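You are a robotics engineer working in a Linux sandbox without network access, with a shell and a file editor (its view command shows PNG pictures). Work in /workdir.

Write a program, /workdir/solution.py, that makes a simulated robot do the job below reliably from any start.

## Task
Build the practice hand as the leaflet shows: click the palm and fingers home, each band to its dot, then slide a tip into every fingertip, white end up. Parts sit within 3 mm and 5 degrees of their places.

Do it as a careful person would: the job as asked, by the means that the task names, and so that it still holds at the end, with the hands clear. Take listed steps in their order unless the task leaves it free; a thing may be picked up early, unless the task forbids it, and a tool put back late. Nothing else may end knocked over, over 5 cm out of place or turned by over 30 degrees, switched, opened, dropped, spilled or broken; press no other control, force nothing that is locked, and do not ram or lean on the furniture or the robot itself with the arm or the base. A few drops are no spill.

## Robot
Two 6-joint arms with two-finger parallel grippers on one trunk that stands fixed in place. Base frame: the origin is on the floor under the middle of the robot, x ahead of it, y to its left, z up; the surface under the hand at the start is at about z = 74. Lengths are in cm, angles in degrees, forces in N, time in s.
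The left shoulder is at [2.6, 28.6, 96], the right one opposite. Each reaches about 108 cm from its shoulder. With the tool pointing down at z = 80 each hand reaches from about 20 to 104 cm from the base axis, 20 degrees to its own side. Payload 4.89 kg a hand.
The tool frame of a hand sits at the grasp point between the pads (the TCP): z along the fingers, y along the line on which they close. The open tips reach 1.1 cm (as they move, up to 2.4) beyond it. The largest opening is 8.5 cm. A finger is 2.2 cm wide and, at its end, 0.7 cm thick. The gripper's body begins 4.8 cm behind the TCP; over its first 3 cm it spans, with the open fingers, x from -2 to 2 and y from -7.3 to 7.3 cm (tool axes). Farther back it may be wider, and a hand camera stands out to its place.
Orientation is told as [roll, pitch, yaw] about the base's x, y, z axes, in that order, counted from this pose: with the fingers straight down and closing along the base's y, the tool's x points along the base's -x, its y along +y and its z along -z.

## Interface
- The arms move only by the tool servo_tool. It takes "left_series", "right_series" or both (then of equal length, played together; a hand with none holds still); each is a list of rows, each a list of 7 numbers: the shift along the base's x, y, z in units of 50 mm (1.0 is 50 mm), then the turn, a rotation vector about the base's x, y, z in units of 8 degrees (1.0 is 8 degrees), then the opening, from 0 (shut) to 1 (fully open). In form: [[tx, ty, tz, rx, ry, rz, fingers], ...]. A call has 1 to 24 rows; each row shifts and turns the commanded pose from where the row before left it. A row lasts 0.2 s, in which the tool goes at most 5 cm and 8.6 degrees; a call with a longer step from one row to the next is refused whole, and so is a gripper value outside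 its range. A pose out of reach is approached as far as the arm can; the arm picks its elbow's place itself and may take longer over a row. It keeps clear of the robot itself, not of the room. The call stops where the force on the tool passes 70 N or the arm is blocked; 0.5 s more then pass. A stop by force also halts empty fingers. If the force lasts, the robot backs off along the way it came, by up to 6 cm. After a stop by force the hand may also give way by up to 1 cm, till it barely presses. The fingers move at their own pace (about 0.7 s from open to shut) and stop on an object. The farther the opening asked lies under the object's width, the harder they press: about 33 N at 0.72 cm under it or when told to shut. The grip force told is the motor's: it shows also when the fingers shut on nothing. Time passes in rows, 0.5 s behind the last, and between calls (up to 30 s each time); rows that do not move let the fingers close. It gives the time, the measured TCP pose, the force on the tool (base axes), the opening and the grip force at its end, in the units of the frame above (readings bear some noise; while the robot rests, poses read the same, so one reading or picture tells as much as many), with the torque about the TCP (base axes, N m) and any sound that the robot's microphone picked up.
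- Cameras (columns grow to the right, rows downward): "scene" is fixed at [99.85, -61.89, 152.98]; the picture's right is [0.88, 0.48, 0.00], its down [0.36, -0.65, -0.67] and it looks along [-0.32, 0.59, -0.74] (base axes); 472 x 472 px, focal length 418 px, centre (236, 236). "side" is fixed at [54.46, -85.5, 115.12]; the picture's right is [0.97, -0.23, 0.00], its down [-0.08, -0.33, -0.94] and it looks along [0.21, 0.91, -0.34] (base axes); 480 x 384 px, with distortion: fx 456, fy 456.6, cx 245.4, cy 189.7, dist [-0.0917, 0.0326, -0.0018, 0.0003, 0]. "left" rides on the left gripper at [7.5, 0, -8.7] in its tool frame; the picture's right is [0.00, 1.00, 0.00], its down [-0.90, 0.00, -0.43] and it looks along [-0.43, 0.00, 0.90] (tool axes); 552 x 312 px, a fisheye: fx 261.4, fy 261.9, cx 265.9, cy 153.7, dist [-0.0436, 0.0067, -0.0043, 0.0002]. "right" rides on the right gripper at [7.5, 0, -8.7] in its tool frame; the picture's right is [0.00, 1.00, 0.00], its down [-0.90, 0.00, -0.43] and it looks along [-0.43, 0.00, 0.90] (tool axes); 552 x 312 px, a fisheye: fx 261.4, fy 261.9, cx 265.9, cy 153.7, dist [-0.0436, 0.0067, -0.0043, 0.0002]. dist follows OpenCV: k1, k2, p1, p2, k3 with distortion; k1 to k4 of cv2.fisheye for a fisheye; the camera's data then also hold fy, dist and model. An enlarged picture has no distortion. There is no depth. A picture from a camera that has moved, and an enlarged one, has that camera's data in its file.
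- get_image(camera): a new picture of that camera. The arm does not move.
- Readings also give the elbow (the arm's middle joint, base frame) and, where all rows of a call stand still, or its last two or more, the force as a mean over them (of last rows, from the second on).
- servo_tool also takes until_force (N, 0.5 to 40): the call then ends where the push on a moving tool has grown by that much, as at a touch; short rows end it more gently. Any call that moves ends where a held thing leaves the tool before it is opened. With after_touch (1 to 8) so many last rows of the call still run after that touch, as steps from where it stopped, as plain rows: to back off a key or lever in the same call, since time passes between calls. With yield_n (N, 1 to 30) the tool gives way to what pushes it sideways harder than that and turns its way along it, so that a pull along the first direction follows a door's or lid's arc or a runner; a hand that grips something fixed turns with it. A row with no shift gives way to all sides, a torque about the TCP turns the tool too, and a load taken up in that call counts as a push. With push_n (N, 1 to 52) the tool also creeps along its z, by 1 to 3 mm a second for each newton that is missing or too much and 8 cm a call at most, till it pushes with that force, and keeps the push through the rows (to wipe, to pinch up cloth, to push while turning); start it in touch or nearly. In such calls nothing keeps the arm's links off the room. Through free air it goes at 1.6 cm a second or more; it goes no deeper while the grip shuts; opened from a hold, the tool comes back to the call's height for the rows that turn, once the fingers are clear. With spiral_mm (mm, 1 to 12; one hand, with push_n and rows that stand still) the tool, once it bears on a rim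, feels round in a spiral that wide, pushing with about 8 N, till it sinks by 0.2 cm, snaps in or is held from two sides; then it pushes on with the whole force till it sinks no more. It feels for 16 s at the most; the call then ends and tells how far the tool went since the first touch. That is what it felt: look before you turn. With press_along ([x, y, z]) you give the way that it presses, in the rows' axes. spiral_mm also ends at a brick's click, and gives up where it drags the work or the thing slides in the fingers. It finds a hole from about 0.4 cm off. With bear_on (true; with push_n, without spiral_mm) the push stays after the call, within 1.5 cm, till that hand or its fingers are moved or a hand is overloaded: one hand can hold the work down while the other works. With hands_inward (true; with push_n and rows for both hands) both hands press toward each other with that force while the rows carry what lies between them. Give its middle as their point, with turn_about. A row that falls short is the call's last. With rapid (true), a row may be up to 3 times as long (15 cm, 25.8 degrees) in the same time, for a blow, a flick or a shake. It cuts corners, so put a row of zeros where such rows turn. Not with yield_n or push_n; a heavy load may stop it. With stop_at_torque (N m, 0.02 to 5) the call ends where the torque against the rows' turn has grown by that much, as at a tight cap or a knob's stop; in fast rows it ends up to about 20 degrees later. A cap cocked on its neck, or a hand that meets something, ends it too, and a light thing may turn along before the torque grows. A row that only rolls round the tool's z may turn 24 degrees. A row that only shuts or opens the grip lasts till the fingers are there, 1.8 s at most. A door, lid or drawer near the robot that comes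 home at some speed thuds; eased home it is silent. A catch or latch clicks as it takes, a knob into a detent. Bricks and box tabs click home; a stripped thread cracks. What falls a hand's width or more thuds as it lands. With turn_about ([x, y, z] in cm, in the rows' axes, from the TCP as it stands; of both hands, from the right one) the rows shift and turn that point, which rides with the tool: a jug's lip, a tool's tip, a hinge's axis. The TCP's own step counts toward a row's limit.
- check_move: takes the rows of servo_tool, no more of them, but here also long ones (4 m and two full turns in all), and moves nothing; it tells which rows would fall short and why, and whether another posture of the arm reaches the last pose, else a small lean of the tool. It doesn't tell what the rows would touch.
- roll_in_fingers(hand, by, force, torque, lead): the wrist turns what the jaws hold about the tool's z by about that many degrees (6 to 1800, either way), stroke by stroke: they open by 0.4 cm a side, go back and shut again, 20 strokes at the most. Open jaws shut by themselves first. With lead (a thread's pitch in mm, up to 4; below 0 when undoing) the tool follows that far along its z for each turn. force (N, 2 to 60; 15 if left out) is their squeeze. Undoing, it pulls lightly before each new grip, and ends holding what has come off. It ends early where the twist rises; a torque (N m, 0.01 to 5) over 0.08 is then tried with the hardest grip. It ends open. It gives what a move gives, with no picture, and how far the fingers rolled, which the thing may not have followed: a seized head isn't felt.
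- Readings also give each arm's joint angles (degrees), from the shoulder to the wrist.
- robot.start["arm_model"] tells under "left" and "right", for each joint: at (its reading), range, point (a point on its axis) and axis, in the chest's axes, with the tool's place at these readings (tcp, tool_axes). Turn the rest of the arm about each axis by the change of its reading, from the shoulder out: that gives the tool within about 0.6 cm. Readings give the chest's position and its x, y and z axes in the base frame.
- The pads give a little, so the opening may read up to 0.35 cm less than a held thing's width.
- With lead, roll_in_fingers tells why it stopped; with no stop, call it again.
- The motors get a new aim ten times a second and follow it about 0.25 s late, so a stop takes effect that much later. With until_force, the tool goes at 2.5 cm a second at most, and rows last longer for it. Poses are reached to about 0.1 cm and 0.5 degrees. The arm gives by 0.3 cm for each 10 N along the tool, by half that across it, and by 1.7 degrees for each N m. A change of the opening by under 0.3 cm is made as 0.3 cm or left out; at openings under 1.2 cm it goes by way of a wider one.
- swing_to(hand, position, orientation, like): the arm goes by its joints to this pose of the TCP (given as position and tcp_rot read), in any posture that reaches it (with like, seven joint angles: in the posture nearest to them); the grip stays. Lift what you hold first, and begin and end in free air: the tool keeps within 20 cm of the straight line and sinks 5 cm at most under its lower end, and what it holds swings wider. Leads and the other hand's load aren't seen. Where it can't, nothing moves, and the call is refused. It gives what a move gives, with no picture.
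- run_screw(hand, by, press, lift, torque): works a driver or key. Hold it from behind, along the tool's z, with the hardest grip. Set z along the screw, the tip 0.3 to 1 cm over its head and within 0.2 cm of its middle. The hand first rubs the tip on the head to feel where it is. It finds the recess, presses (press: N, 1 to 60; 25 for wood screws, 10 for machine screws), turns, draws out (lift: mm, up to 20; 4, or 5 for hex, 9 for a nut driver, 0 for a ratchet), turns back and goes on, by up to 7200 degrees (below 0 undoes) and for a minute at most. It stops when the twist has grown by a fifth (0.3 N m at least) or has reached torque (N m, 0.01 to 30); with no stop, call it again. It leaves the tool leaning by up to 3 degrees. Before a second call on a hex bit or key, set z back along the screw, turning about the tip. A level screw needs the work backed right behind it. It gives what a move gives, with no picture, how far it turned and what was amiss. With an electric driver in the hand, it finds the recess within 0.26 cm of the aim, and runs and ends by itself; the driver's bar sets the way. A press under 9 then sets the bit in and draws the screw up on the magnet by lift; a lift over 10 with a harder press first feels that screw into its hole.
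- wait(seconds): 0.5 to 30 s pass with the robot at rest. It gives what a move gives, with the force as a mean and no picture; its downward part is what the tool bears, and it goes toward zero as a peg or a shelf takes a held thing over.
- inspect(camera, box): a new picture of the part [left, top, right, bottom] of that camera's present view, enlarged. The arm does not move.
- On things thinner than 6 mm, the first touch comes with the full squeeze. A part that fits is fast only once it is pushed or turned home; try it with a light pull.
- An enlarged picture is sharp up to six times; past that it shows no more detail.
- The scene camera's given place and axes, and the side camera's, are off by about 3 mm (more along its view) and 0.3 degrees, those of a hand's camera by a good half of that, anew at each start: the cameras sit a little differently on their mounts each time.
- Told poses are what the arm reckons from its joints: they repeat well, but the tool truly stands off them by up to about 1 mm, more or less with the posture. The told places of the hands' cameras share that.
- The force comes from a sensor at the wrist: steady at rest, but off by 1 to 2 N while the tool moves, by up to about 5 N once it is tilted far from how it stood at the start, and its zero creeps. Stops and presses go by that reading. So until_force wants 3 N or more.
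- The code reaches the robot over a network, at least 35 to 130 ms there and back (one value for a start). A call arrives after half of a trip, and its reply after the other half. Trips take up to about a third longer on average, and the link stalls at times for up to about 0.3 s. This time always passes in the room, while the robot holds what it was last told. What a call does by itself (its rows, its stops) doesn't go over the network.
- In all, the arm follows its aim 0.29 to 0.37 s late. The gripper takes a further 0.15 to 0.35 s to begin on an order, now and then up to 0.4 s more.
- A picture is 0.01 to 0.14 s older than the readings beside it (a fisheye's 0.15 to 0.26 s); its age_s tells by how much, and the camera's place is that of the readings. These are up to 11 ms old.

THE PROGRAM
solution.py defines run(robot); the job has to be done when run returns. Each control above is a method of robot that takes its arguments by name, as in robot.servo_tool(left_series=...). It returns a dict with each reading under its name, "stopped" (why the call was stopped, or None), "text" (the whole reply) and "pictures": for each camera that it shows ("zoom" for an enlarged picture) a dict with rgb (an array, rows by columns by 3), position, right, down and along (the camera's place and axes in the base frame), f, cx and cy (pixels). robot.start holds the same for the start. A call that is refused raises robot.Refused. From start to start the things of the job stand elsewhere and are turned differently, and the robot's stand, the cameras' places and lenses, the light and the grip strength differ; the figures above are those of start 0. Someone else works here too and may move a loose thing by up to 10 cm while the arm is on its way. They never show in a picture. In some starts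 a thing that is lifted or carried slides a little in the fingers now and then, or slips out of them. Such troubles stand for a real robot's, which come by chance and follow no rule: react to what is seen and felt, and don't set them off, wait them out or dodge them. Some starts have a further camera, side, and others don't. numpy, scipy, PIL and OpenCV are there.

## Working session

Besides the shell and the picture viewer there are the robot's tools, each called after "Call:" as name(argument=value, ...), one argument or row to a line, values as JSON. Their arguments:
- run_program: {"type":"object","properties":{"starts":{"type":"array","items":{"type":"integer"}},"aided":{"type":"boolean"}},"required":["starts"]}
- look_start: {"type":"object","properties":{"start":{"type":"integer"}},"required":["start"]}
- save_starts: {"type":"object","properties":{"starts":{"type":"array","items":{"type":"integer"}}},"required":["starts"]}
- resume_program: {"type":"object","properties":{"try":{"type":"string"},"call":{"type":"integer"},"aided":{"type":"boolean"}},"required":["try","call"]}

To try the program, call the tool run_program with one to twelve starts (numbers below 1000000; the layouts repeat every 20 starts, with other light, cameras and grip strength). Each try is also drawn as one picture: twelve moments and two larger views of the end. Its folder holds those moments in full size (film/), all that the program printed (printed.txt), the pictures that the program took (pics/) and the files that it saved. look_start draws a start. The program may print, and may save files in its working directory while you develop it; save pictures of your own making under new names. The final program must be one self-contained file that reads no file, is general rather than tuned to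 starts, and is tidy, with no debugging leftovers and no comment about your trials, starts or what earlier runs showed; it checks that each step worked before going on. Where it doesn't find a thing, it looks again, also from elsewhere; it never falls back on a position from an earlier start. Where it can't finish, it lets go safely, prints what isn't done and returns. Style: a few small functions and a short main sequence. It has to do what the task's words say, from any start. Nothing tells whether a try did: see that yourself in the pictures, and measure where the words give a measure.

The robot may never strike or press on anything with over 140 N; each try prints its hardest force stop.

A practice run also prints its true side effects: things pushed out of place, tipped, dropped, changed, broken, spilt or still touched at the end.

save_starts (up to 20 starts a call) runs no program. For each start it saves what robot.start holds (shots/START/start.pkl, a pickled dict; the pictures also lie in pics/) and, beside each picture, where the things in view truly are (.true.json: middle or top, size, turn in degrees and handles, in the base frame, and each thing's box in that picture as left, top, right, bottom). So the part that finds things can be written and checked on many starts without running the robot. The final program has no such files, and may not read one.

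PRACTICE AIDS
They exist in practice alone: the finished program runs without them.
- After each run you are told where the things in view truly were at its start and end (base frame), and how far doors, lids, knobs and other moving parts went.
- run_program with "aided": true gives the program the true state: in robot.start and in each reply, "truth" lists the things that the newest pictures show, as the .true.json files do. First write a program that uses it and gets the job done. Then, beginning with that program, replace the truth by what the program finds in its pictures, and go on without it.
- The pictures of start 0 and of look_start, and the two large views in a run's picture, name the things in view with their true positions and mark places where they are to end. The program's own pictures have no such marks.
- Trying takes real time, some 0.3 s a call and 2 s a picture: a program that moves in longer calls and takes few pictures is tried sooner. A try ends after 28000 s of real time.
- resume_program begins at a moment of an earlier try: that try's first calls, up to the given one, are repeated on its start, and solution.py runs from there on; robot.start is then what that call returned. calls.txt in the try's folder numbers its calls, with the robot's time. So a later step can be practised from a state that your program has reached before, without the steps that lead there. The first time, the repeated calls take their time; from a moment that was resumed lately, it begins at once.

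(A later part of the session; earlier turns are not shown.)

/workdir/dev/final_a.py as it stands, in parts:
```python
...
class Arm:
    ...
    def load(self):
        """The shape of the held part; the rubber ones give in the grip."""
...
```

Call:
resume_program(
  try="046_start175",
  call=217,
)

```text
start 175: the program ran to its end; ended at 467 s after 5 calls; force stops 0; side effects: hand thumb is still touched; picture: runs/047_start175/film.png
truly, at the start (base frame, cm): hand stand middle [73.3, -1.0, 77.1], turned -90.0 degrees; gold wrist cuff middle [76.2, 44.6, 75.1], turned -116.0 degrees; long french tip middle [61.7, -20.0, 77.0], turned -84.0 degrees; long french tip middle [62.2, -24.9, 77.0], turned -84.0 degrees; long french tip middle [62.8, -29.9, 77.0], turned -84.0 degrees; long french tip middle [63.4, -34.9, 77.0], turned -84.0 degrees; long french tip middle [63.7, -39.9, 77.0], turned -84.0 degrees; practice palm middle [74.8, 19.5, 76.5], turned -101.0 degrees; practice thumb middle [52.5, 21.6, 75.0], turned -23.0 degrees; index finger middle [63.8, 18.2, 79.4], turned -90.0 degrees; middle finger middle [63.8, 23.2, 79.8], turned -90.0 degrees; ring finger middle [63.8, 38.2, 79.5], turned -90.0 degrees; little finger middle [63.8, 28.2, 78.7], turned -90.0 degrees; right practice hand parts board middle [62.8, -29.9, 75.1], turned -84.0 degrees; left practice hand parts board middle [69.3, 28.2, 75.3], turned -90.0 degrees
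truly, at the end (base frame, cm): hand stand middle [73.3, -1.0, 77.1], turned -90.0 degrees; gold wrist cuff middle [73.3, -1.0, 76.7], turned -89.0 degrees; long french tip middle [61.7, -20.0, 77.0], turned -84.0 degrees; long french tip middle [62.2, -24.9, 77.0], turned -84.0 degrees; long french tip middle [62.8, -29.9, 77.0], turned -84.0 degrees; long french tip middle [63.4, -34.9, 77.0], turned -84.0 degrees; long french tip middle [63.7, -39.9, 77.0], turned -84.0 degrees; practice palm middle [73.3, 0.3, 82.7], turned -90.0 degrees; practice thumb middle [65.1, -0.7, 91.0], turned 178.0 degrees; index finger middle [63.8, 18.2, 79.4], turned -90.0 degrees; middle finger middle [63.8, 23.2, 79.8], turned -90.0 degrees; ring finger middle [63.8, 38.2, 79.5], turned -90.0 degrees; little finger middle [63.8, 28.2, 78.7], turned -90.0 degrees; left practice hand parts board middle [69.3, 28.2, 75.3], turned -90.0 degrees; right practice hand parts board middle [62.8, -29.9, 75.1], turned -84.0 degrees; practice hand leaflet middle [106.8, 0.3, 87.3], turned -98.0 degrees
1.36
left_gripper_force: 37.5
left_joint angles: [10.0, 31.3, 0.0, 100.5, 145.5, 47.2, -72.4]
left_elbow: [27.6, 37.49, 132.3]
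right_position: [65.49, -7.82, 98.08]
right_tcp_rot: [-45.3, 1.5, -179.7]
right_ft_force: [-0.6, -0.1, 1.8]
right_moment: [-0.22, -0.05, -0.09]
right_opening: 3.12
right_gripper_force: 0.1
right_joint angles: [3.4, 23.3, 0.0, 98.6, 126.5, 44.9, -175.6]
right_elbow: [22.69, -40.3, 134.99]
right hand out of reach, approached as far as the arm can: row 1 (row 1: joint 6 at its end (1 is at the shoulder); short by 2.0 cm and 9.0 degrees)
right joints allow a turn about the tool's z of: [350.0, 0.0]
chest position: [-0.0, 0.0, 96.01]
chest axes: [[1.0, 0.0, 0.0], [0.0, 1.0, 0.0], [0.0, 0.0, 1.0]]
time: 466.3
left_position: [65.01, 1.23, 91.3]
left_tcp_rot: [2.1, -44.5, -88.6]
left_ft_force: [0.3, -0.3, 0.0]
left_mean force: [0.26, -0.11, 0.26]
left_moment: [0.05, 0.0, 0.04]
left_opening: 1.36
left_gripper_force: 37.5
left_joint angles: [10.0, 31.3, 0.0, 100.5, 145.5, 47.2, -72.4]
left_elbow: [27.6, 37.49, 132.3]
right_position: [65.49, -7.82, 98.08]
right_tcp_rot: [-45.3, 1.5, -179.7]
right_ft_force: [-0.6, -0.3, 1.7]
right_mean force: [-0.55, -0.36, 1.82]
right_moment: [-0.17, -0.04, -0.08]
right_opening: 3.12
right_gripper_force: 0.0
right_joint angles: [3.4, 23.3, 0.0, 98.6, 126.5, 44.9, -175.6]
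right_elbow: [22.69, -40.3, 134.99]
chest position: [-0.0, 0.0, 96.01]
chest axes: [[1.0, 0.0, 0.0], [0.0, 1.0, 0.0], [0.0, 0.0, 1.0]]
{'at': [-5.23, 13.14, 0.0, 86.76, 99.87, 90.01, -5.25], 'range': [[-170.0, 170.0], [-95.0, 112.0], [0.0, 0.0], [2.0, 164.0], [-66.0, 273.0], [-170.0, 170.0], [-175.0, 175.0]], 'point': [[6.0, -42.0, 0.0], [7.26, -28.26, 0.0], [7.26, -28.26, 0.0], [15.68, -42.18, 41.39], [54.14, -45.71, 34.65], [55.3, -33.06, 34.65], [65.25, -33.97, 24.65]], 'axis': [[0.0, 0.0, 1.0], [0.0912, 0.9958, 0.0], [0.0, 0.0, 0.0], [0.0912, 0.9958, 0.0], [-0.0912, -0.9958, 0.0], [-0.9958, 0.0912, 0.0003], [-0.0003, -0.0001, -1.0]], 'slides': [False, False, False, False, False, False, False], 'tcp': [65.25, -33.97, 10.45], 'tool_axes': [[-1.0, -0.0003, 0.0003], [-0.0003, 1.0, -0.0001], [-0.0003, -0.0001, -1.0]]}
[0, 0, 1, 0, 0, 0, 0] every row is in reach
[-1, 0, 0, 0, 0, 0, 0] every row is in reach
[0, -1, 0, 0, 0, 0, 0] right hand would fall short: row 1, 2, 3 (row 1: joint 6 at its end (1 is at the shoulder); short by 4.0 cm and 1.0 degrees; another posture of the arm reaches the last pose)
[1, 0, 0, 0, 0, 0, 0] every row is in reach
```

```bash
cd /workdir; cat > solution.py <<'EOF'
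def run(robot):
    s=robot.start
    print([l for l in s.get('text','').split('\n') if l.startswith('right') and not any(k in l for k in ('force','moment','elbow'))])
EOF
cd dev; cat p6_grip.py
```

```text
# ---------------------------------------------------------------- grips

Grip = collections.namedtuple("Grip", "tool width opening cost builds")  # tool: its pose in the part's frame
STANDOFF = 5.0  # how far from its grip an open hand looks at a part
AHEAD = 6.0  # how far before its place a held part is looked at


def grip_family(frames, width, depths, builds, tilts=(0,), slides=(0,), margins=(1.4, 0.7)):
    """Grips round frames, each frame with its cost: z is the way in, y the way that the jaws close."""
    grips, ways = [], itertools.product(frames, depths, tilts, slides, margins, (0, 180))
    for (frame, cost), depth, tilt, slide, margin, flip in ways:
        tool = frame @ turn(Y, tilt) @ shift(slide, 0, depth - pad_reach(width)) @ turn(Z, flip)
        cost += 0.25 * abs(depths[0] - depth) + 0.004 * abs(tilt) + 0.1 * abs(slide) + 0.1 * (margins[0] - margin)
        grips.append(Grip(tool, width, min(WIDEST, width + margin), cost, builds))
    return grips


def above(z, y=0.0):
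    return shift(0, y, z) @ turn(Z, 90) @ DOWN


def beside(z, roll):
    return shift(0, 0, z) @ turn(Z, roll) @ turn(Y, 90)


def cuff_grips():
    rims = [(beside(1.1, roll) @ turn(Z, 90), 0) for roll in range(0, 360, 90)]
    grips = grip_family(rims, 2.2, (-0.5, -1.0), False)
    for builds, frame in [(True, above(1.1)), (False, above(1.1) @ turn(X, 180))]:
        grips += grip_family([(frame, 0)], 4.6, (0.75, 0.4, 0.1), builds, (0, 20, -20), (0, 0.5, -0.5))
        grips += grip_family([(frame @ turn(Z, 90), 0.2)], 6.0, (0.75, 0.4, 0.1), builds, (0, 20, -20))
    return grips


def palm_grips():
    top = [(above(7.6, y), 0.1 * abs(y - 0.3)) for y in (0.3, -1.2, 1.8)]
    wrist = [(beside(z, side + roll), 0.008 * abs(roll) + 0.5 * (0.1 - z))
             for side in (0, 180) for roll in range(-30, 31, 10) for z in (0.1, -0.2)]
    return (grip_family(top, 2.9, (1.0,), True, (0, 20, -20), margins=(1.7, 1.0))
            + grip_family(wrist, 5.25, (1.0, 0.6, 0.3), False, (0, 20, -20), margins=(1.2, 0.6)))


def finger_grips(length, radius):
    top, rolls = above(length - BED_LENGTH), range(0, 360, 10)
    shaft = [(beside(z, roll), 0.05 * (z - 1.2)) for roll in rolls for z in (1.2, 0.42 * length)]
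    grips = grip_family([(top, 0)], 1.94 * radius, (1.7, 1.2), True, (0, 12, -12), (0, 0.3, -0.3))
    grips += grip_family([(top @ turn(Z, roll), 0.3) for roll in range(30, 180, 30)], 1.94 * radius, (1.7,), False)
    grips += grip_family(shaft, 2.04 * radius, (0.7, 0.45, 0.25), False, (0, 25, -25))
    grips += grip_family([(shift(0, 0, -0.7) @ turn(Z, 90), 0.2)], PEG_KEY[2], (0.45,), False, margins=(1.4,))
    if length + 1.4 < WIDEST - 1:
        ends = [(beside(length / 2 - 0.7, roll) @ turn(Z, 90), 0) for roll in rolls]
        grips += grip_family(ends, length + 1.37, (0.65,), False, slides=(0, 0.4, -0.4, 0.7, -0.7), margins=(1.4,))
    return grips


def tip_grips():
    edges, faces = [(beside(1.0, side), 0) for side in (0, 180)], [(beside(0.6, side), 0.1) for side in (90, 270)]
    # lying flat, a tip is caught only by the corners of leaning pads; level pads ride up over it
    corners = [(beside(z, side) @ turn(Y, lean) @ shift(np.copysign(1.1, lean), 0, 0),
                0.2 + 0.004 * abs(lean) + 0.1 * abs(z - 1.2))
               for z in (0.6, 1.2, 1.8) for side in (0, 180) for lean in (20, -20, 35, -35)]
    return (grip_family([(above(4.0), 0)], 0.17, (1.1, 0.8), True, (0, 10, -10, 20, -20), (0, 0.35, -0.35), (1.15,))
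            + grip_family(edges, 1.1, (0.9,), False, margins=(1.2,))
            + grip_family(faces, 0.17, (0.25,), False, (0, 15, -15), margins=(1.15,))
            + grip_family(corners, 1.1, (0.3,), False, margins=(1.1, 0.5)))


@functools.cache
def grips_of(name):
    """The grips that fit on a part. Those from above, by its front and back, can build it in."""
    grips = (cuff_grips() if name == "cuff" else palm_grips() if name == "palm"
             else finger_grips(*FINGERS[name][1:]) if name in FINGERS else tip_grips())
    skin = shape_of(name).skin
    return [g for g in grips if box_gap(hand_boxes(g.opening), g.tool, skin) > 0.12
            and box_gap(hand_boxes(g.width), g.tool, skin) > -0.16]


def goal_of(bench, name):
    """Where a part belongs, the name of what it goes onto, and how deep it goes."""
    if name in ("cuff", "palm"):
        base, offset, depth = ("stand", (0, 0, 1.6), 4.6) if name == "cuff" else ("stand", (0, 0, 3.8), 2.4)
    elif name in FINGERS:
        base, offset, depth = "palm", SOCKETS[name], 1.4
    else:
        base = bench.built.get(name) or next(finger for finger in TIP_ORDER if finger not in bench.built.values())
        offset, depth = (NAIL_BED - SLOT_WIDTH / 2, 0, FINGERS[base][1] - BED_LENGTH - SLOT_DEPTH), SLOT_DEPTH
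    return bench.places[base] @ shift(offset), base, depth


def mouth_of(bench, name):
    """A point just over the place where a part begins to go in."""
    goal, _, depth = goal_of(bench, name)
    return apply(goal, [0, 0, 0.6 + (0 if name in FINGERS else depth)])


def build_merit(bench, arm, name, tool, width, points, spare=1.0):
    """How well a hand can set a part in its place, given its pose in the part's frame; 0 if not at all.
    A plan asks for some spare room and reach, since the part never sits just as planned."""
    goal, _, depth = goal_of(bench, name)
    low, high, front = (goal @ shift(x, 0, z) @ tool for x, z in [(0, 0), (0, depth + 0.6), (-AHEAD, depth + 1.5)])
    room = min(bench.room(hand_boxes(min(WIDEST, width + 1.1), width), T, points) for T in (low, high))
    if (room <= 0.1 * spare or angle(tool[:3, 2], -Z) > 45
            or not all(bench.reaches(arm, shift(spare, 0, spare) @ T) for T in (high, front))):
        return 0.0
    seen = visible(mouth_of(bench, name)[None], high @ arm.mount, nearby(bench, name, goal))[0]
    return min(room, 0.5) + 0.3 * seen + 0.1 * bench.reaches(arm, shift(0, 0, STANDOFF + 1) @ low)


def hands_apart(one, other):
    """How far two hands on the same part stay from each other; below 0 if the arms cannot bring them together so."""
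    if not 60 < angle(one.tool[:3, 2], other.tool[:3, 2]) < 140:
        return -1.0
    points = apply(one.tool, box_points(hand_boxes(one.opening, one.width), 5).reshape(-1, 3))
    return box_gap(hand_boxes(other.opening, other.width), other.tool, points)


def ranked_grips(bench, arm, name, rooms):
    """An arm's grips on a part, given the room round each, with their merits: over 2 if the arm can build the part in
    with it, about 1 if the other hand can take over for that. The best come first."""
    grips, points = grips_of(name), bench.obstacles(but=[name])
    takeovers = [g for g in grips if g.builds and build_merit(bench, bench.other(arm), name, g.tool, g.width, points)]
    fitting = [(min(room, 0.5) - g.cost, g) for g, room in zip(grips, rooms) if room > 0.1]
    ranked, passable = [], 0
    for merit, g in sorted(fitting, key=lambda r: -r[0]):
        building = g.builds and build_merit(bench, arm, name, g.tool, g.width, points)
        if building:
            merit += 2 + building
        elif passable < 30 and any(hands_apart(g, other) > 0.3 for other in takeovers):
            merit, passable = merit + 0.8, passable + 1
        ranked.append((merit, g))
    return sorted(ranked, key=lambda r: -r[0])


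def best_pick(bench, name):
    """The merit, arm and grip of the best way to pick a part up."""
    T, points = bench.places[name], bench.obstacles(but=[name])
    points = points[np.linalg.norm(points - T[:3, 3], axis=1) < 32]
    raised = shift(0, 0, 0.5 * (name in TIPS and angle(T[:3, 2], Z) > 60)) @ T
    rooms = [min(bench.room(hand_boxes(g.opening, g.width), raised @ g.tool @ shift(0, 0, -back), points)
                 for back in (0, 2.5))
             if angle((T @ g.tool)[:3, 2], -Z) < 50 else -1 for g in grips_of(name)]
    choices = [(-9, None, None)]
    for arm in (bench.left, bench.right):
        crossing = max(0, arm.outward * (bench.centre[1] - T[1, 3]))
        usable = ((merit, g) for merit, g in ranked_grips(bench, arm, name, rooms)[:200]
                  if all(bench.reaches(arm, T @ g.tool @ shift(0, 0, -back)) for back in (0, STANDOFF))
                  and bench.apart(arm, T @ g.tool, bench.other(arm).parking))
        for merit, g in itertools.islice(usable, 12):
            strain = 0.003 * angle((T @ g.tool)[:3, 2], -Z) + 0.0005 * abs(arm.posture(T @ g.tool)[5]) + 0.02 * crossing
            choices.append((merit - strain, arm, g))
    return max(choices, key=lambda c: c[0])


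def ways_out(bench, skin, points, lengths):
    """Level steps that would bring a part (points on it) into the open and nearer to the middle, the best first."""
    walls, scored = KDTree(points[points[:, 2] > skin[:, 2].min() + 0.4]), []
    for bearing in range(0, 360, 15):
        way = turn(Z, bearing)[:3, 0]
        crowding = [np.mean(np.maximum(1 - walls.query(skin[::3] + k * way)[0] / 3.5, 0) ** 2) for k in range(7)]
        for length in lengths:
            x, y, _ = skin.mean(0) + length * way - bench.centre
            if x > TABLE_FRONT + 4:
                cost = crowding[length] + 2 * max(crowding[:length + 1]) + 0.003 * (2 * length + np.hypot(x + 12, y))
                scored.append((-cost, length * way))
    return best_of(scored, 50)


def shoves(bench, name):
    """Ways (arm, pose of the shut hand, step) to shove a part into the open, the best first.
    The hand drags a tip by its top and pushes other parts from behind."""
    place, shape, points, boxes = bench.places[name], shape_of(name), bench.obstacles(but=[name]), hand_boxes(0)
    skin = apply(place, shape.skin)
    middle, points = skin.mean(0), points[np.linalg.norm(points - skin[0], axis=1) < 35]
    low = middle - 0.5 * (middle[2] - skin[:, 2].min()) * Z
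    arms = (bench.left, bench.right) if middle[1] > bench.centre[1] - 8 else (bench.right, bench.left)
    for step in ways_out(bench, skin, points, (1, 2) if name in TIPS else (2, 4, 6)):
        for lean, aside, yaw in itertools.product((0, 30, 45), (0, 0.25, -0.25), range(0, 360, 30)):
            T = turn(Z, heading(step) + yaw) @ turn(Y, lean) @ DOWN @ shift(1.1 * (lean > 0), 0, -pad_reach(0))
            if name in TIPS:
                T = shift(apply(place, [0, 0, 2 + 4 * aside]) + (0.1 + 0.45 * abs(place[2, 1])) * Z) @ T
            else:
                T = shift(low + aside * shape.radius * np.cross(Z, unit(step))) @ T
                while box_gap(boxes, T, skin) < 0.3:
                    T = shift(-0.4 * unit(step)) @ T
                if box_gap(boxes[[0, 4]], shift(step / 2) @ T, skin) > 0:  # the pads would not get to it
                    continue
            stops = [shift(0, 0, 3) @ T, T, shift(step / 2) @ T, shift(step) @ T]
            if all(bench.room(boxes, stop, points) > 0.05 + 0.1 * (name not in TIPS) for stop in stops):
                yield from ((arm, T, step) for arm in arms if all(bench.reaches(arm, stop) for stop in stops)
                            and bench.apart(arm, T, bench.other(arm).parking))
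```

Call:
resume_program(
  try="046_start175",
  call=213,
)

```text
start 175: the program ran to its end; ended at 452 s after 0 calls; force stops 0; side effects: hand thumb is still touched; picture: runs/048_start175/film.png
truly, at the start (base frame, cm): hand stand middle [73.3, -1.0, 77.1], turned -90.0 degrees; gold wrist cuff middle [76.2, 44.6, 75.1], turned -116.0 degrees; long french tip middle [61.7, -20.0, 77.0], turned -84.0 degrees; long french tip middle [62.2, -24.9, 77.0], turned -84.0 degrees; long french tip middle [62.8, -29.9, 77.0], turned -84.0 degrees; long french tip middle [63.4, -34.9, 77.0], turned -84.0 degrees; long french tip middle [63.7, -39.9, 77.0], turned -84.0 degrees; practice palm middle [74.8, 19.5, 76.5], turned -101.0 degrees; practice thumb middle [52.5, 21.6, 75.0], turned -23.0 degrees; index finger middle [63.8, 18.2, 79.4], turned -90.0 degrees; middle finger middle [63.8, 23.2, 79.8], turned -90.0 degrees; ring finger middle [63.8, 38.2, 79.5], turned -90.0 degrees; little finger middle [63.8, 28.2, 78.7], turned -90.0 degrees; right practice hand parts board middle [62.8, -29.9, 75.1], turned -84.0 degrees; left practice hand parts board middle [69.3, 28.2, 75.3], turned -90.0 degrees
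truly, at the end (base frame, cm): hand stand middle [73.3, -1.0, 77.1], turned -90.0 degrees; gold wrist cuff middle [73.3, -1.0, 76.7], turned -89.0 degrees; long french tip middle [61.7, -20.0, 77.0], turned -84.0 degrees; long french tip middle [62.2, -24.9, 77.0], turned -84.0 degrees; long french tip middle [62.8, -29.9, 77.0], turned -84.0 degrees; long french tip middle [63.4, -34.9, 77.0], turned -84.0 degrees; long french tip middle [63.7, -39.9, 77.0], turned -84.0 degrees; practice palm middle [73.3, 0.3, 82.7], turned -90.0 degrees; practice thumb middle [65.1, -0.7, 91.0], turned 177.0 degrees; index finger middle [63.8, 18.2, 79.4], turned -90.0 degrees; middle finger middle [63.8, 23.2, 79.8], turned -90.0 degrees; ring finger middle [63.8, 38.2, 79.5], turned -90.0 degrees; little finger middle [63.8, 28.2, 78.7], turned -90.0 degrees; left practice hand parts board middle [69.3, 28.2, 75.3], turned -90.0 degrees; right practice hand parts board middle [62.8, -29.9, 75.1], turned -84.0 degrees; practice hand leaflet middle [106.8, 0.3, 87.3], turned -98.0 degrees
['right_position: [65.5, -2.98, 93.22]', 'right_tcp_rot: [-45.6, 1.1, -179.2]', 'right_opening: 3.12', 'right_joint angles: [7.8, 29.7, 0.0, 98.4, 136.3, 44.9, -170.1]', "right joints allow a turn about the tool's z of: [340.0, 0.0]"]
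```

```bash
cd /workdir/dev; cat p5_look.py; cat ids.py mont.py
```

```text
# ---------------------------------------------------------------- finding things

UPRIGHT, FACE_UP, FACE_DOWN = np.eye(4), turn(Y, 90), turn(Y, -90)
TIPS = [f"tip {n}" for n in range(1, 6)]
PARTS = ["palm", "cuff", *FINGERS, *TIPS]
ON_TABLE = (1, 1, 0.1, 0.2, 0.2, 10)  # the spread of a fit for a thing that stands flat
RACKS = {"left": (-5.48, 2.4), "right": (0.05, 1.0)}  # x and z of the seats on each board


def recognise(shape, starts, views, others=(), twists=(0,), spread=(1.0, 15.0), coarse=COARSE):
    """The best fit from several first guesses, each also twisted about its own axis; gives the pose and its merit."""
    results = []
    for T in starts:
        T = fit(shape, T, views, coarse, spread, by_colour=True)[0]
        results += [fit(shape, T @ turn(Z, twist), views, FINE, spread) for twist in twists]
    if not results:
        return None, 0.0
    T = max(results, key=lambda r: r[1] * colour_match(shape, r[0], views)[0])[0]
    T, share = fit(shape, T, views, FINE[2:], spread, others)
    return T, share * min(1.0, colour_shares(shape, T, views, others).min() / 0.25)


def around(point, radius):
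    return point[0] - radius, point[0] + radius, point[1] - radius, point[1] + radius


def within(area, T):
    return area[0] < T[0, 3] < area[1] and area[2] < T[1, 3] < area[3]


def twists_of(name):
    """The turns about its own axis that leave a part's outline much the same."""
    return range(0, 360, 30) if name in FINGERS else (0, 180) if name == "cuff" else (0,)


def nearby(bench, name, T):
    """The known things that may hide a part at pose T."""
    return [(shape_of(n), place) for n, place in bench.places.items()
            if n != name and size(apply(place, shape_of(n).middle) - T[:3, 3]) < shape_of(n).radius + 10]


def seats(bench, name):
    """The poses in its rack that a part may have."""
    side = "right" if name in TIPS else "left"
    if name in ("cuff", "palm") or side + " board" not in bench.places:
        return []
    taken = [T[:3, 3] for n, T in bench.places.items() if n != name and n in (*FINGERS, *TIPS)]
    slots = [bench.places[side + " board"] @ shift(RACKS[side][0], y, RACKS[side][1]) for y in range(-10, 11, 5)]
    return [T for T in slots if all(size(T[:3, 3] - place) > 1 for place in taken)]


def seat_of(bench, name, T):
    """The seat in which a part at pose T stands, or None."""
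    return next((seat for seat in seats(bench, name) if size(gap(T, seat)[0]) < 1.2 and angle(T[:3, 2], Z) < 20), None)


def search(bench, name, views, area):
    """Where in an area the views show a loose part; gives the pose and its merit.
    It is sought in its rack, then lying as it mostly does, then fallen any way onto the table or what stands there."""
    shape, found = shape_of(name), [(None, 0.0)]
    slots = [T for T in seats(bench, name) if within(area, T)]
    for T in best_of([(colour_match(shape, T, views, nearby(bench, name, T))[0], T) for T in slots], 2):
        found.append(recognise(shape, [T], views, nearby(bench, name, T), spread=(0.15, 2.0), coarse=()))
    known = [(shape_of(n), T) for n, T in bench.places.items() if n != name and n in PARTS]
    covered = [apply(T, other.corners + 0.25 * unit(other.corners - other.middle)) for other, T in known]
    views = [view.without(covered) for view in views]
    usual = [UPRIGHT, FACE_UP, FACE_DOWN] if name in ("cuff", "palm") else [FACE_UP]
    rolls = range(0, 1 if name in FINGERS else 360 if name == "palm" else 180, 45)
    odd = [turn(Y, lean) @ turn(Z, roll) for lean in np.arange(9) * 22.5 for roll in rolls if lean % 180 or not roll]
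    for tilts, level, options in [(usual, 0.4, {}), (odd, 0, dict(rise=2.4, step=max(0.5, shape.radius / 7)))]:
        if max(merit for _, merit in found) < 0.55:
            rests = [resting(shape, tilt, TABLE + level) for tilt in tilts]
            starts = guesses(shape, rests, views, area, 3 if name in FINGERS else 8, **options)
            if starts:
                found.append(recognise(shape, starts, views, nearby(bench, name, starts[0]), twists_of(name)))
    return max(found, key=lambda f: f[1])


def disc_on_mat(views, area):
    """The upright pose in an area at which the views best show a disc of the stand's size with the mat all round it."""
    grid = np.mgrid[area[0]:area[1]:0.5, area[2]:area[3]:0.5, TABLE:TABLE + 1].reshape(3, -1).T
    inner, outer = (sum(np.nan_to_num(view.read("mat", grid[:, None] + ring), nan=0.5).sum(1) for view in views)
                    for ring in (oval(5.5, 5.5, 1.6), oval(7.3, 7.3, 0.8)))
    return shift(grid[(outer - inner).argmax()])


def calibrate(bench, arm):
    """Learn from the stand how a hand's camera sits on its mount; tells whether the stand showed as it should.
    The left arm's readings settle where the stand is, and the right arm's are brought in line."""
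    bench.park(bench.other(arm))
    wishes = [(0, 14), (-75 * arm.outward, 14), (75 * arm.outward, 14), (-45 * arm.outward, 45)]
    views = bench.look(arm, bench.centre + 3 * Z, 13, 25, wishes)
    T, told = bench.places["stand"], views[0].pose
    for _ in range(2):  # which way the stand faces shows clearly only once the views agree
        T, _ = recognise(SHAPES["stand"], [T], views, twists=range(0, 360, 15), spread=ON_TABLE)
        T, share = fit(SHAPES["stand"], T, views, (0.5, 0.35) + FINE, ON_TABLE, calibrate=True)
    if share < 0.6 or arm is bench.right and size(bench.centre - T[:3, 3]) > 0.6:
        return False
    arm.lens_error = arm.lens_error @ inverse(told) @ views[0].pose
    if arm is bench.left:
        bench.places["stand"] = T
    else:
        arm.bias += bench.centre - T[:3, 3]
        arm.rest()
    return True


def find_stand(bench):
    """Find the stand from high above, and set both hands' cameras right by it."""
    for spot in [(68, 5), (60, 5), (68, -15), (68, 25)]:
        bench.park(bench.right)
        views = bench.look(bench.left, np.r_[spot, TABLE], 62, 46, [(0, 14)])
        disc = disc_on_mat(views, around(spot, 28))
        T, merit = recognise(SHAPES["stand"], [disc], views, twists=range(0, 360, 45), spread=ON_TABLE)
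        if merit > 0.4:
            bench.places["stand"] = T
            if calibrate(bench, bench.left) and calibrate(bench, bench.right):
                return
    raise Trouble("the stand is not to be seen")


def find_board(shape, views, spot):
    """The pose of a board near a spot, and its merit. A fit with only some edges right is tried further along them."""
    starts = guesses(shape, [shift(0, 0, TABLE)], views, around(spot, 16), 4, yaws=range(-48, 49, 6), step=1)
    spread = (3, 3, *ON_TABLE[2:])
    T, merit = recognise(shape, starts, views, spread=spread, coarse=(4, 3, 2, 1.5, 1, 0.6))
    if T is None:
        return T, merit
    starts = [T @ shift(0, y, 0) for y in range(-6, 7, 2)] + [T @ shift(x, 0, 0) for x in (-2, 2)]
    return recognise(shape, starts, views, spread=spread, coarse=(1.5, 1, 0.6))


def survey(bench, side, wanted, again=0):
    """Look over the table's left (1), middle (0) or right (-1); note anew the wanted parts and those known there."""
    arm, spot = bench.right if side < 0 else bench.left, bench.centre + [-3 if side else -6, 30 * side, 1]
    bench.park(bench.other(arm))
    wishes = [(-30 * arm.outward, 8 + 20 * again), (60 * arm.outward, 25 - 10 * again), (20 * again, 42)]
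    views = bench.look(arm, spot, 50, 42, wishes)
    arm.cast = np.median([colour_cast(view.image) for view in views], 0)
    for view in views:
        view.cast = arm.cast
    if side:
        T, merit = find_board(SHAPES[arm.side + " board"], views, spot)
        if merit > 0.45:
            bench.places[arm.side + " board"] = T
            views += [bench.view(arm, apply(T, [RACKS[arm.side][0], y, 4]), 16) for y in (-6, 6)]
    low, high = (np.repeat(bench.centre[:2] + corner, 2) for corner in ([TABLE_FRONT, -WALL_SIDE], [24, WALL_SIDE]))
    known = [n for n, T in bench.places.items() if n not in bench.built and within(around(spot, 20), T)]
    names = [name for name in PARTS if name in known or name in wanted]
    for name in names:
        bench.places.pop(name, None)
    for name in names:
        T, merit = search(bench, name, views, np.clip(around(spot, 27), low, high))
        if merit > 0.4:
            bench.places[name] = T


def close_views(bench, point, width, distance, others=(), front=None):
    """Pictures of a point by the nearer hand: from all round, or from about the front of a racked part."""
    arm = bench.left if point[1] > bench.centre[1] - 8 else bench.right
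    bench.park(bench.other(arm))
    wishes = ([(-40 * arm.outward, 35), (100 * arm.outward, 35), (20 * arm.outward, 8)] if front is None
              else [(front, 45), (front + 70 * arm.outward, 25)])
    return bench.look(arm, point, width, distance, wishes, others)


def comb(bench, name, spot):
    """Look closely over a piece of the table, and note a part if it seems to be there."""
    T, merit = search(bench, name, close_views(bench, spot, 30, 32), around(spot, 13))
    if merit > 0.3:
        bench.places[name] = T


def levelled(T, seat):
    """A tip's pose set right by what bears it, since pictures tell little of a thin plate's lean:
    it stands square in its slot, or lies flat or on its edge."""
    if seat is not None:
        return pose(seat[:3, :3], [*apply(T, 1.5 * Z)[:2], seat[2, 3]])
    roll = (heading(T[2]) + 45) % 90 - 45
    return T @ turn(Z, roll) if abs(T[2, 2]) < 0.5 and abs(roll) < 25 else T


def examine(bench, name):
    """Look closely where a part was seen; tells whether it is there, and notes its exact pose."""
    shape, T = shape_of(name), bench.places[name]
    middle, others, racked = apply(T, shape.middle), nearby(bench, name, T), seat_of(bench, name, T) is not None
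    views = close_views(bench, middle, 2 * shape.radius + 2, 27, others, heading(T[:3, 0]) if racked else None)
    found = [recognise(shape, [T], views, others, (0,) if racked else twists_of(name), (0.3, 4.0), ())]
    if found[0][1] < 0.62:
        found.append(recognise(shape, [T], views, others, spread=(1.0, 4.0)))
        found.append(search(bench, name, views, around(middle, 5)))
        if found[-1][1] > 0:
            found.append(recognise(shape, [found[-1][0]], views, others, twists_of(name), (0.3, 4.0), ()))
    T, merit = max(found, key=lambda f: f[1])
    if merit < 0.55 - 0.1 * racked or racked and seat_of(bench, name, T) is None:
        del bench.places[name]
        return False
    if name == "cuff":  # its faces differ only by the lead-in of the hole
        T = recognise(shape, [T, T @ shift(0, 0, 2.2) @ turn(X, 180)], views, others, spread=(0.3, 4.0), coarse=())[0]
    if name in TIPS:
        T = levelled(T, seat_of(bench, name, T))
    sunk = TABLE - 0.07 - apply(T, shape.corners)[:, 2].min()
    bench.places[name] = shift(0, 0, max(0, sunk)) @ T
    if abs(middle[1] - bench.centre[1]) < 28:
        bench.depth = max(bench.depth, apply(T, shape.corners)[:, 0].max() + 3 - bench.centre[0])
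    return True


def find(bench, name):
    """Make sure where a loose part is: look where it was, then over the whole table, then closely piece by piece."""
    first = -1 if name in TIPS else 1
    wide = [functools.partial(survey, bench, side, [name], again) for again in (0, 1) for side in (first, 0, -first)]
    close = [functools.partial(comb, bench, name, bench.centre + [x, first * y, 1])
             for y in (20, 40, 0, -20, -40) for x in (-12, 12)]
    for look in [lambda: None, *wide[:3], *close, *wide[3:]]:
        look()
        if name in bench.places and examine(bench, name):
            return
    raise Trouble("it is not to be seen")


def follow_stand(bench, arm):
    """See whether the stand has been moved, and move along all that is built on it."""
    old, twists, spread = bench.places["stand"], range(-30, 31, 10), (1, 1, 0.02, 0.02, 0.02, 10)
    views = bench.look(arm, bench.centre + Z, 36, 40, [(-20 * arm.outward, 35), (-70 * arm.outward, 35)])
    for start in (old, pose(old[:3, :3], [*disc_on_mat(views, around(bench.centre, 13))[:2, 3], old[2, 3]])):
        built = [(shape_of(name), start @ inverse(old) @ bench.places[name]) for name in bench.built]
        T, merit = recognise(SHAPES["stand"], [start], views, built, twists, spread)
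        if merit > (0.45 if size(gap(old, T)[0]) > 0.25 else 0.25):
            break
    else:
        raise Trouble("the stand is not to be seen")
    if size(gap(old, T)[0]) > 0.25:
        if "palm" in bench.built:  # it hides the post, and tells the turn better than the disc
            palm = inverse(old) @ bench.places["palm"]
            T = recognise(SHAPES["palm"], [T @ palm], views, (), twists, spread, coarse=())[0] @ inverse(palm)
        for name in ("stand", *bench.built):
            bench.places[name] = T @ inverse(old) @ bench.places[name]
import sys,glob,re
run,t0,t1=sys.argv[1],float(sys.argv[2]),float(sys.argv[3])
L=[l.split() for l in open(f'/workdir/runs/{run}/calls.txt') if 'inspect' in l]
fs=sorted(glob.glob(f'/workdir/runs/{run}/pics/*_zoom.png'),key=lambda f:int(f.split('/')[-1].split('_')[0]))
print(' '.join(f for f,l in zip(fs,L[len(L)-len(fs):]) if t0<=float(l[1])<=t1))
import sys, cv2, numpy as np
out, cols, size = sys.argv[1], int(sys.argv[2]), int(sys.argv[3])
ims=[]
for f in sys.argv[4:]:
    i=cv2.imread(f); s=size/max(i.shape[:2]); i=cv2.resize(i,None,fx=s,fy=s,interpolation=cv2.INTER_AREA if s<1 else cv2.INTER_CUBIC)
    c=np.zeros((size,size,3),np.uint8); c[:i.shape[0],:i.shape[1]]=i[:size,:size]
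    cv2.putText(c,f.split('/')[-1][:-4],(3,14),0,0.5,(0,255,255),1); ims.append(c)
while len(ims)%cols: ims.append(ims[0]*0)
cv2.imwrite(out,np.vstack([np.hstack(ims[i:i+cols]) for i in range(0,len(ims),cols)]))
```

View /workdir/runs/046_start173/film.png

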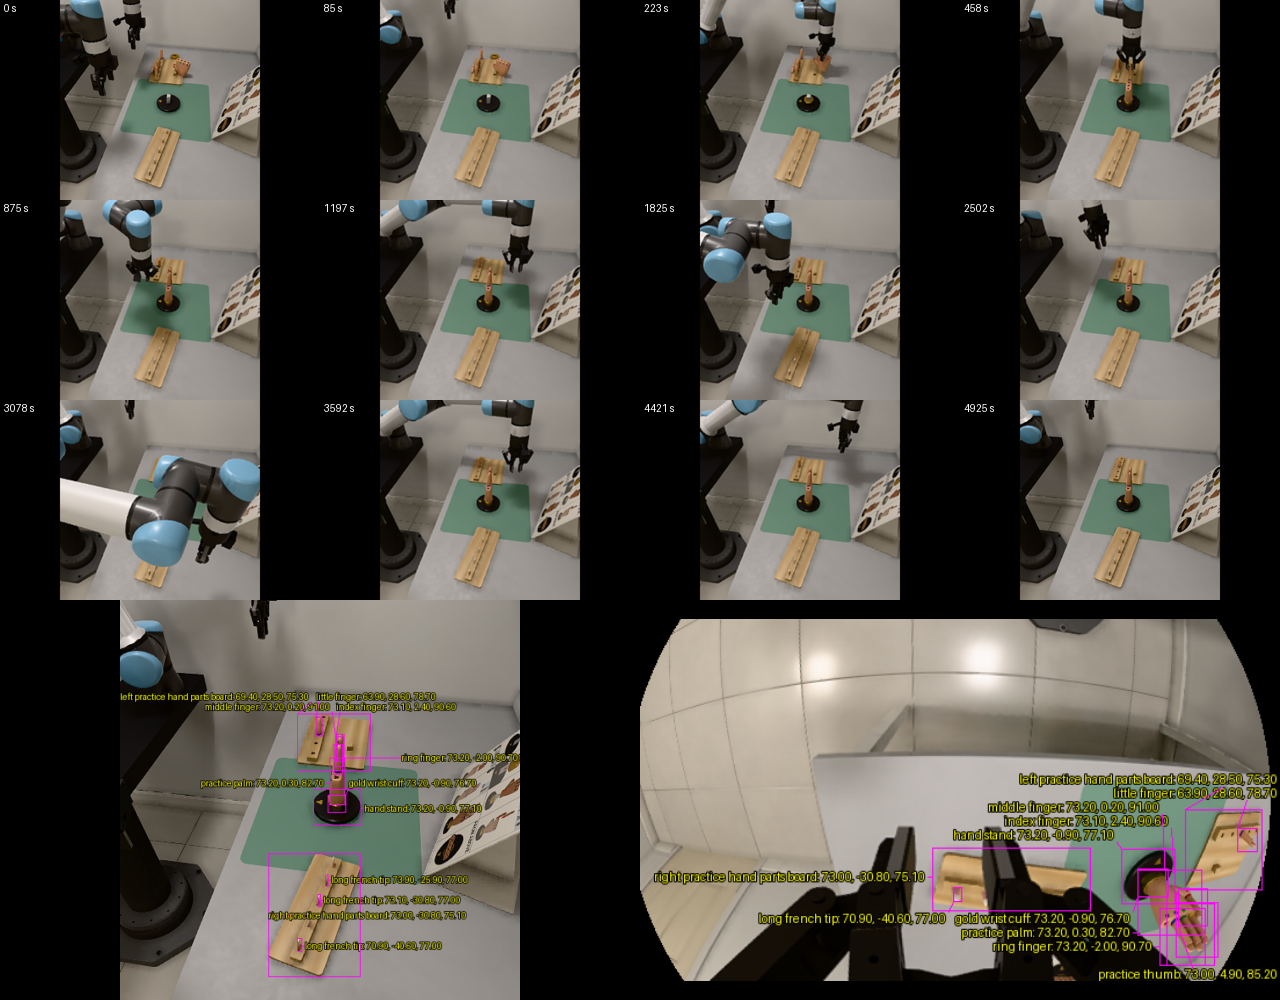

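```bash
cd /workdir/dev; python - <<'EOF'
import glob,json
run='046_start173'
L=[l.split() for l in open(f'/workdir/runs/{run}/calls.txt')]
print(len([l for l in L if 'inspect' in l]), len(glob.glob(f'/workdir/runs/{run}/pics/*_zoom.png')))
s=''
for l in L:
    if 250<float(l[1])<720: s+=f"{l[0]}:{float(l[1]):.0f}{l[3][0]} "
print(s)
fs=sorted(glob.glob(f'/workdir/runs/{run}/pics/*_zoom.png'),key=lambda f:int(f.split('/')[-1].split('_')[0]))
print(fs[:3],fs[-3:]); print(json.load(open(fs[0][:-4]+'.json')))
EOF
```

```text
916 916
134:253s 135:256s 136:258s 137:261s 138:263s 139:264w 140:264i 141:264i 142:268s 143:272s 144:273w 145:273i 146:279s 147:281s 148:282w 149:282i 150:286s 151:288w 152:288i 153:302s 154:306s 155:307w 156:307i 157:309s 158:312s 159:314s 160:316s 161:317w 162:318w 163:318i 164:331s 165:332w 166:332i 167:334s 168:338s 169:339w 170:339i 171:339i 172:341s 173:344s 174:346s 175:348s 176:350s 177:351w 178:351i 179:356s 180:361s 181:366s 182:370s 183:371w 184:372w 185:372i 186:372i 187:374s 188:379s 189:380w 190:380i 191:380i 192:386s 193:389s 194:391s 195:393s 196:395s 197:396w 198:396i 199:396i 200:402s 201:403s 202:406s 203:407w 204:407i 205:410s 206:412w 207:412i 208:417s 209:423s 210:425s 211:426w 212:426i 213:428s 214:431s 215:433s 216:435s 217:436w 218:436i 219:437w 220:437i 221:440s 222:443s 223:444w 224:445w 225:445i 226:445i 227:447s 228:452s 229:453w 230:453i 231:453i 232:455w 233:458s 234:464s 235:466s 236:469s 237:470w 238:470i 239:473s 240:474w 241:474i 242:478s 243:484s 244:487s 245:488w 246:490w 247:490i 248:490i 249:492s 250:496s 251:498w 252:498i 253:498i 254:502s 255:504s 256:507s 257:509s 258:512s 259:514s 260:515w 261:515i 262:515i 263:519s 264:524s 265:525w 266:525i 267:529s 268:530w 269:530i 270:538s 271:539s 272:540w 273:540i 274:542s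 275:545s 276:547s 277:549s 278:550w 279:550i 280:551w 281:551i 282:554s 283:558s 284:559w 285:560w 286:560i 287:560i 288:562s 289:567s 290:568w 291:568i 292:568i 293:569w 294:573s 295:579s 296:582s 297:586s 298:587w 299:587i 300:590s 301:591w 302:591i 303:595s 304:600s 305:602s 306:606s 307:607w 308:608w 309:608i 310:608i 311:610s 312:615s 313:616w 314:616i 315:617i 316:621s 317:623s 318:624s 319:625s 320:626w 321:626i 322:626i 323:631s 324:633s 325:636s 326:638s 327:640s 328:641w 329:641i 330:641i 331:645s 332:651s 333:652s 334:654w 335:654i 336:657s 337:658w 338:658i 339:666s 340:668s 341:669w 342:669i 343:670s 344:673s 345:675s 346:677s 347:678w 348:678i 349:680s 350:682s 351:683s 352:684w 353:684i 354:686w 355:686i 356:691s 357:694s 358:695w 359:696w 360:696i 361:697i 362:699s 363:704s 364:705w 365:705i 366:705i 367:710s 368:712s 369:715s 370:717s 371:720s 
['/workdir/runs/046_start173/pics/005_zoom.png', '/workdir/runs/046_start173/pics/008_zoom.png', '/workdir/runs/046_start173/pics/012_zoom.png'] ['/workdir/runs/046_start173/pics/2882_zoom.png', '/workdir/runs/046_start173/pics/2883_zoom.png', '/workdir/runs/046_start173/pics/2884_zoom.png']
{'position': [56.88, 5.02, 118.66], 'right': [0.0017, 1.0, -0.0012], 'down': [0.9028, -0.001, 0.4301], 'along': [0.4301, -0.0019, -0.9028], 'f': 333.9, 'cx': 275.6, 'cy': 330.8, 'age_s': 0.18}
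```

```bash
cd /workdir/dev; python mont.py /workdir/v/a.png 4 300 $(python ids.py 046_start173 371 397) $(python ids.py 046_start173 444 454) $(python ids.py 046_start173 489 499); python - <<'EOF'
run='046_start173'
L=[l.split() for l in open(f'/workdir/runs/{run}/calls.txt')]
print(' '.join(f"{l[0]}:{float(l[1]):.0f}{l[3][0]}" for l in L if 719<float(l[1])<860))
EOF
```

```text
371:720s 372:722s 373:723w 374:723i 375:723i 376:729s 377:730s 378:733s 379:736s 380:737w 381:737i 382:741s 383:742w 384:742i 385:745s 386:746w 387:746i 388:750s 389:752w 390:752i 391:755s 392:756w 393:756i 394:757i 395:757i 396:761s 397:762w 398:762i 399:767s 400:768w 401:768i 402:771s 403:772w 404:772i 405:776s 406:778s 407:780w 408:780i 409:784s 410:785w 411:785i 412:788s 413:790w 414:790i 415:790i 416:790i 417:793s 418:796s 419:797w 420:797i 421:803s 422:805s 423:806w 424:806i 425:811s 426:812w 427:812i 428:815s 429:816w 430:816i 431:822s 432:824s 433:825w 434:825i 435:829s 436:830w 437:830i 438:835s 439:836w 440:836i 441:841s 442:842s 443:843w 444:844i 445:848s 446:849w 447:849i 448:852s 449:853w 450:853i 451:858s 452:859w 453:859i
```

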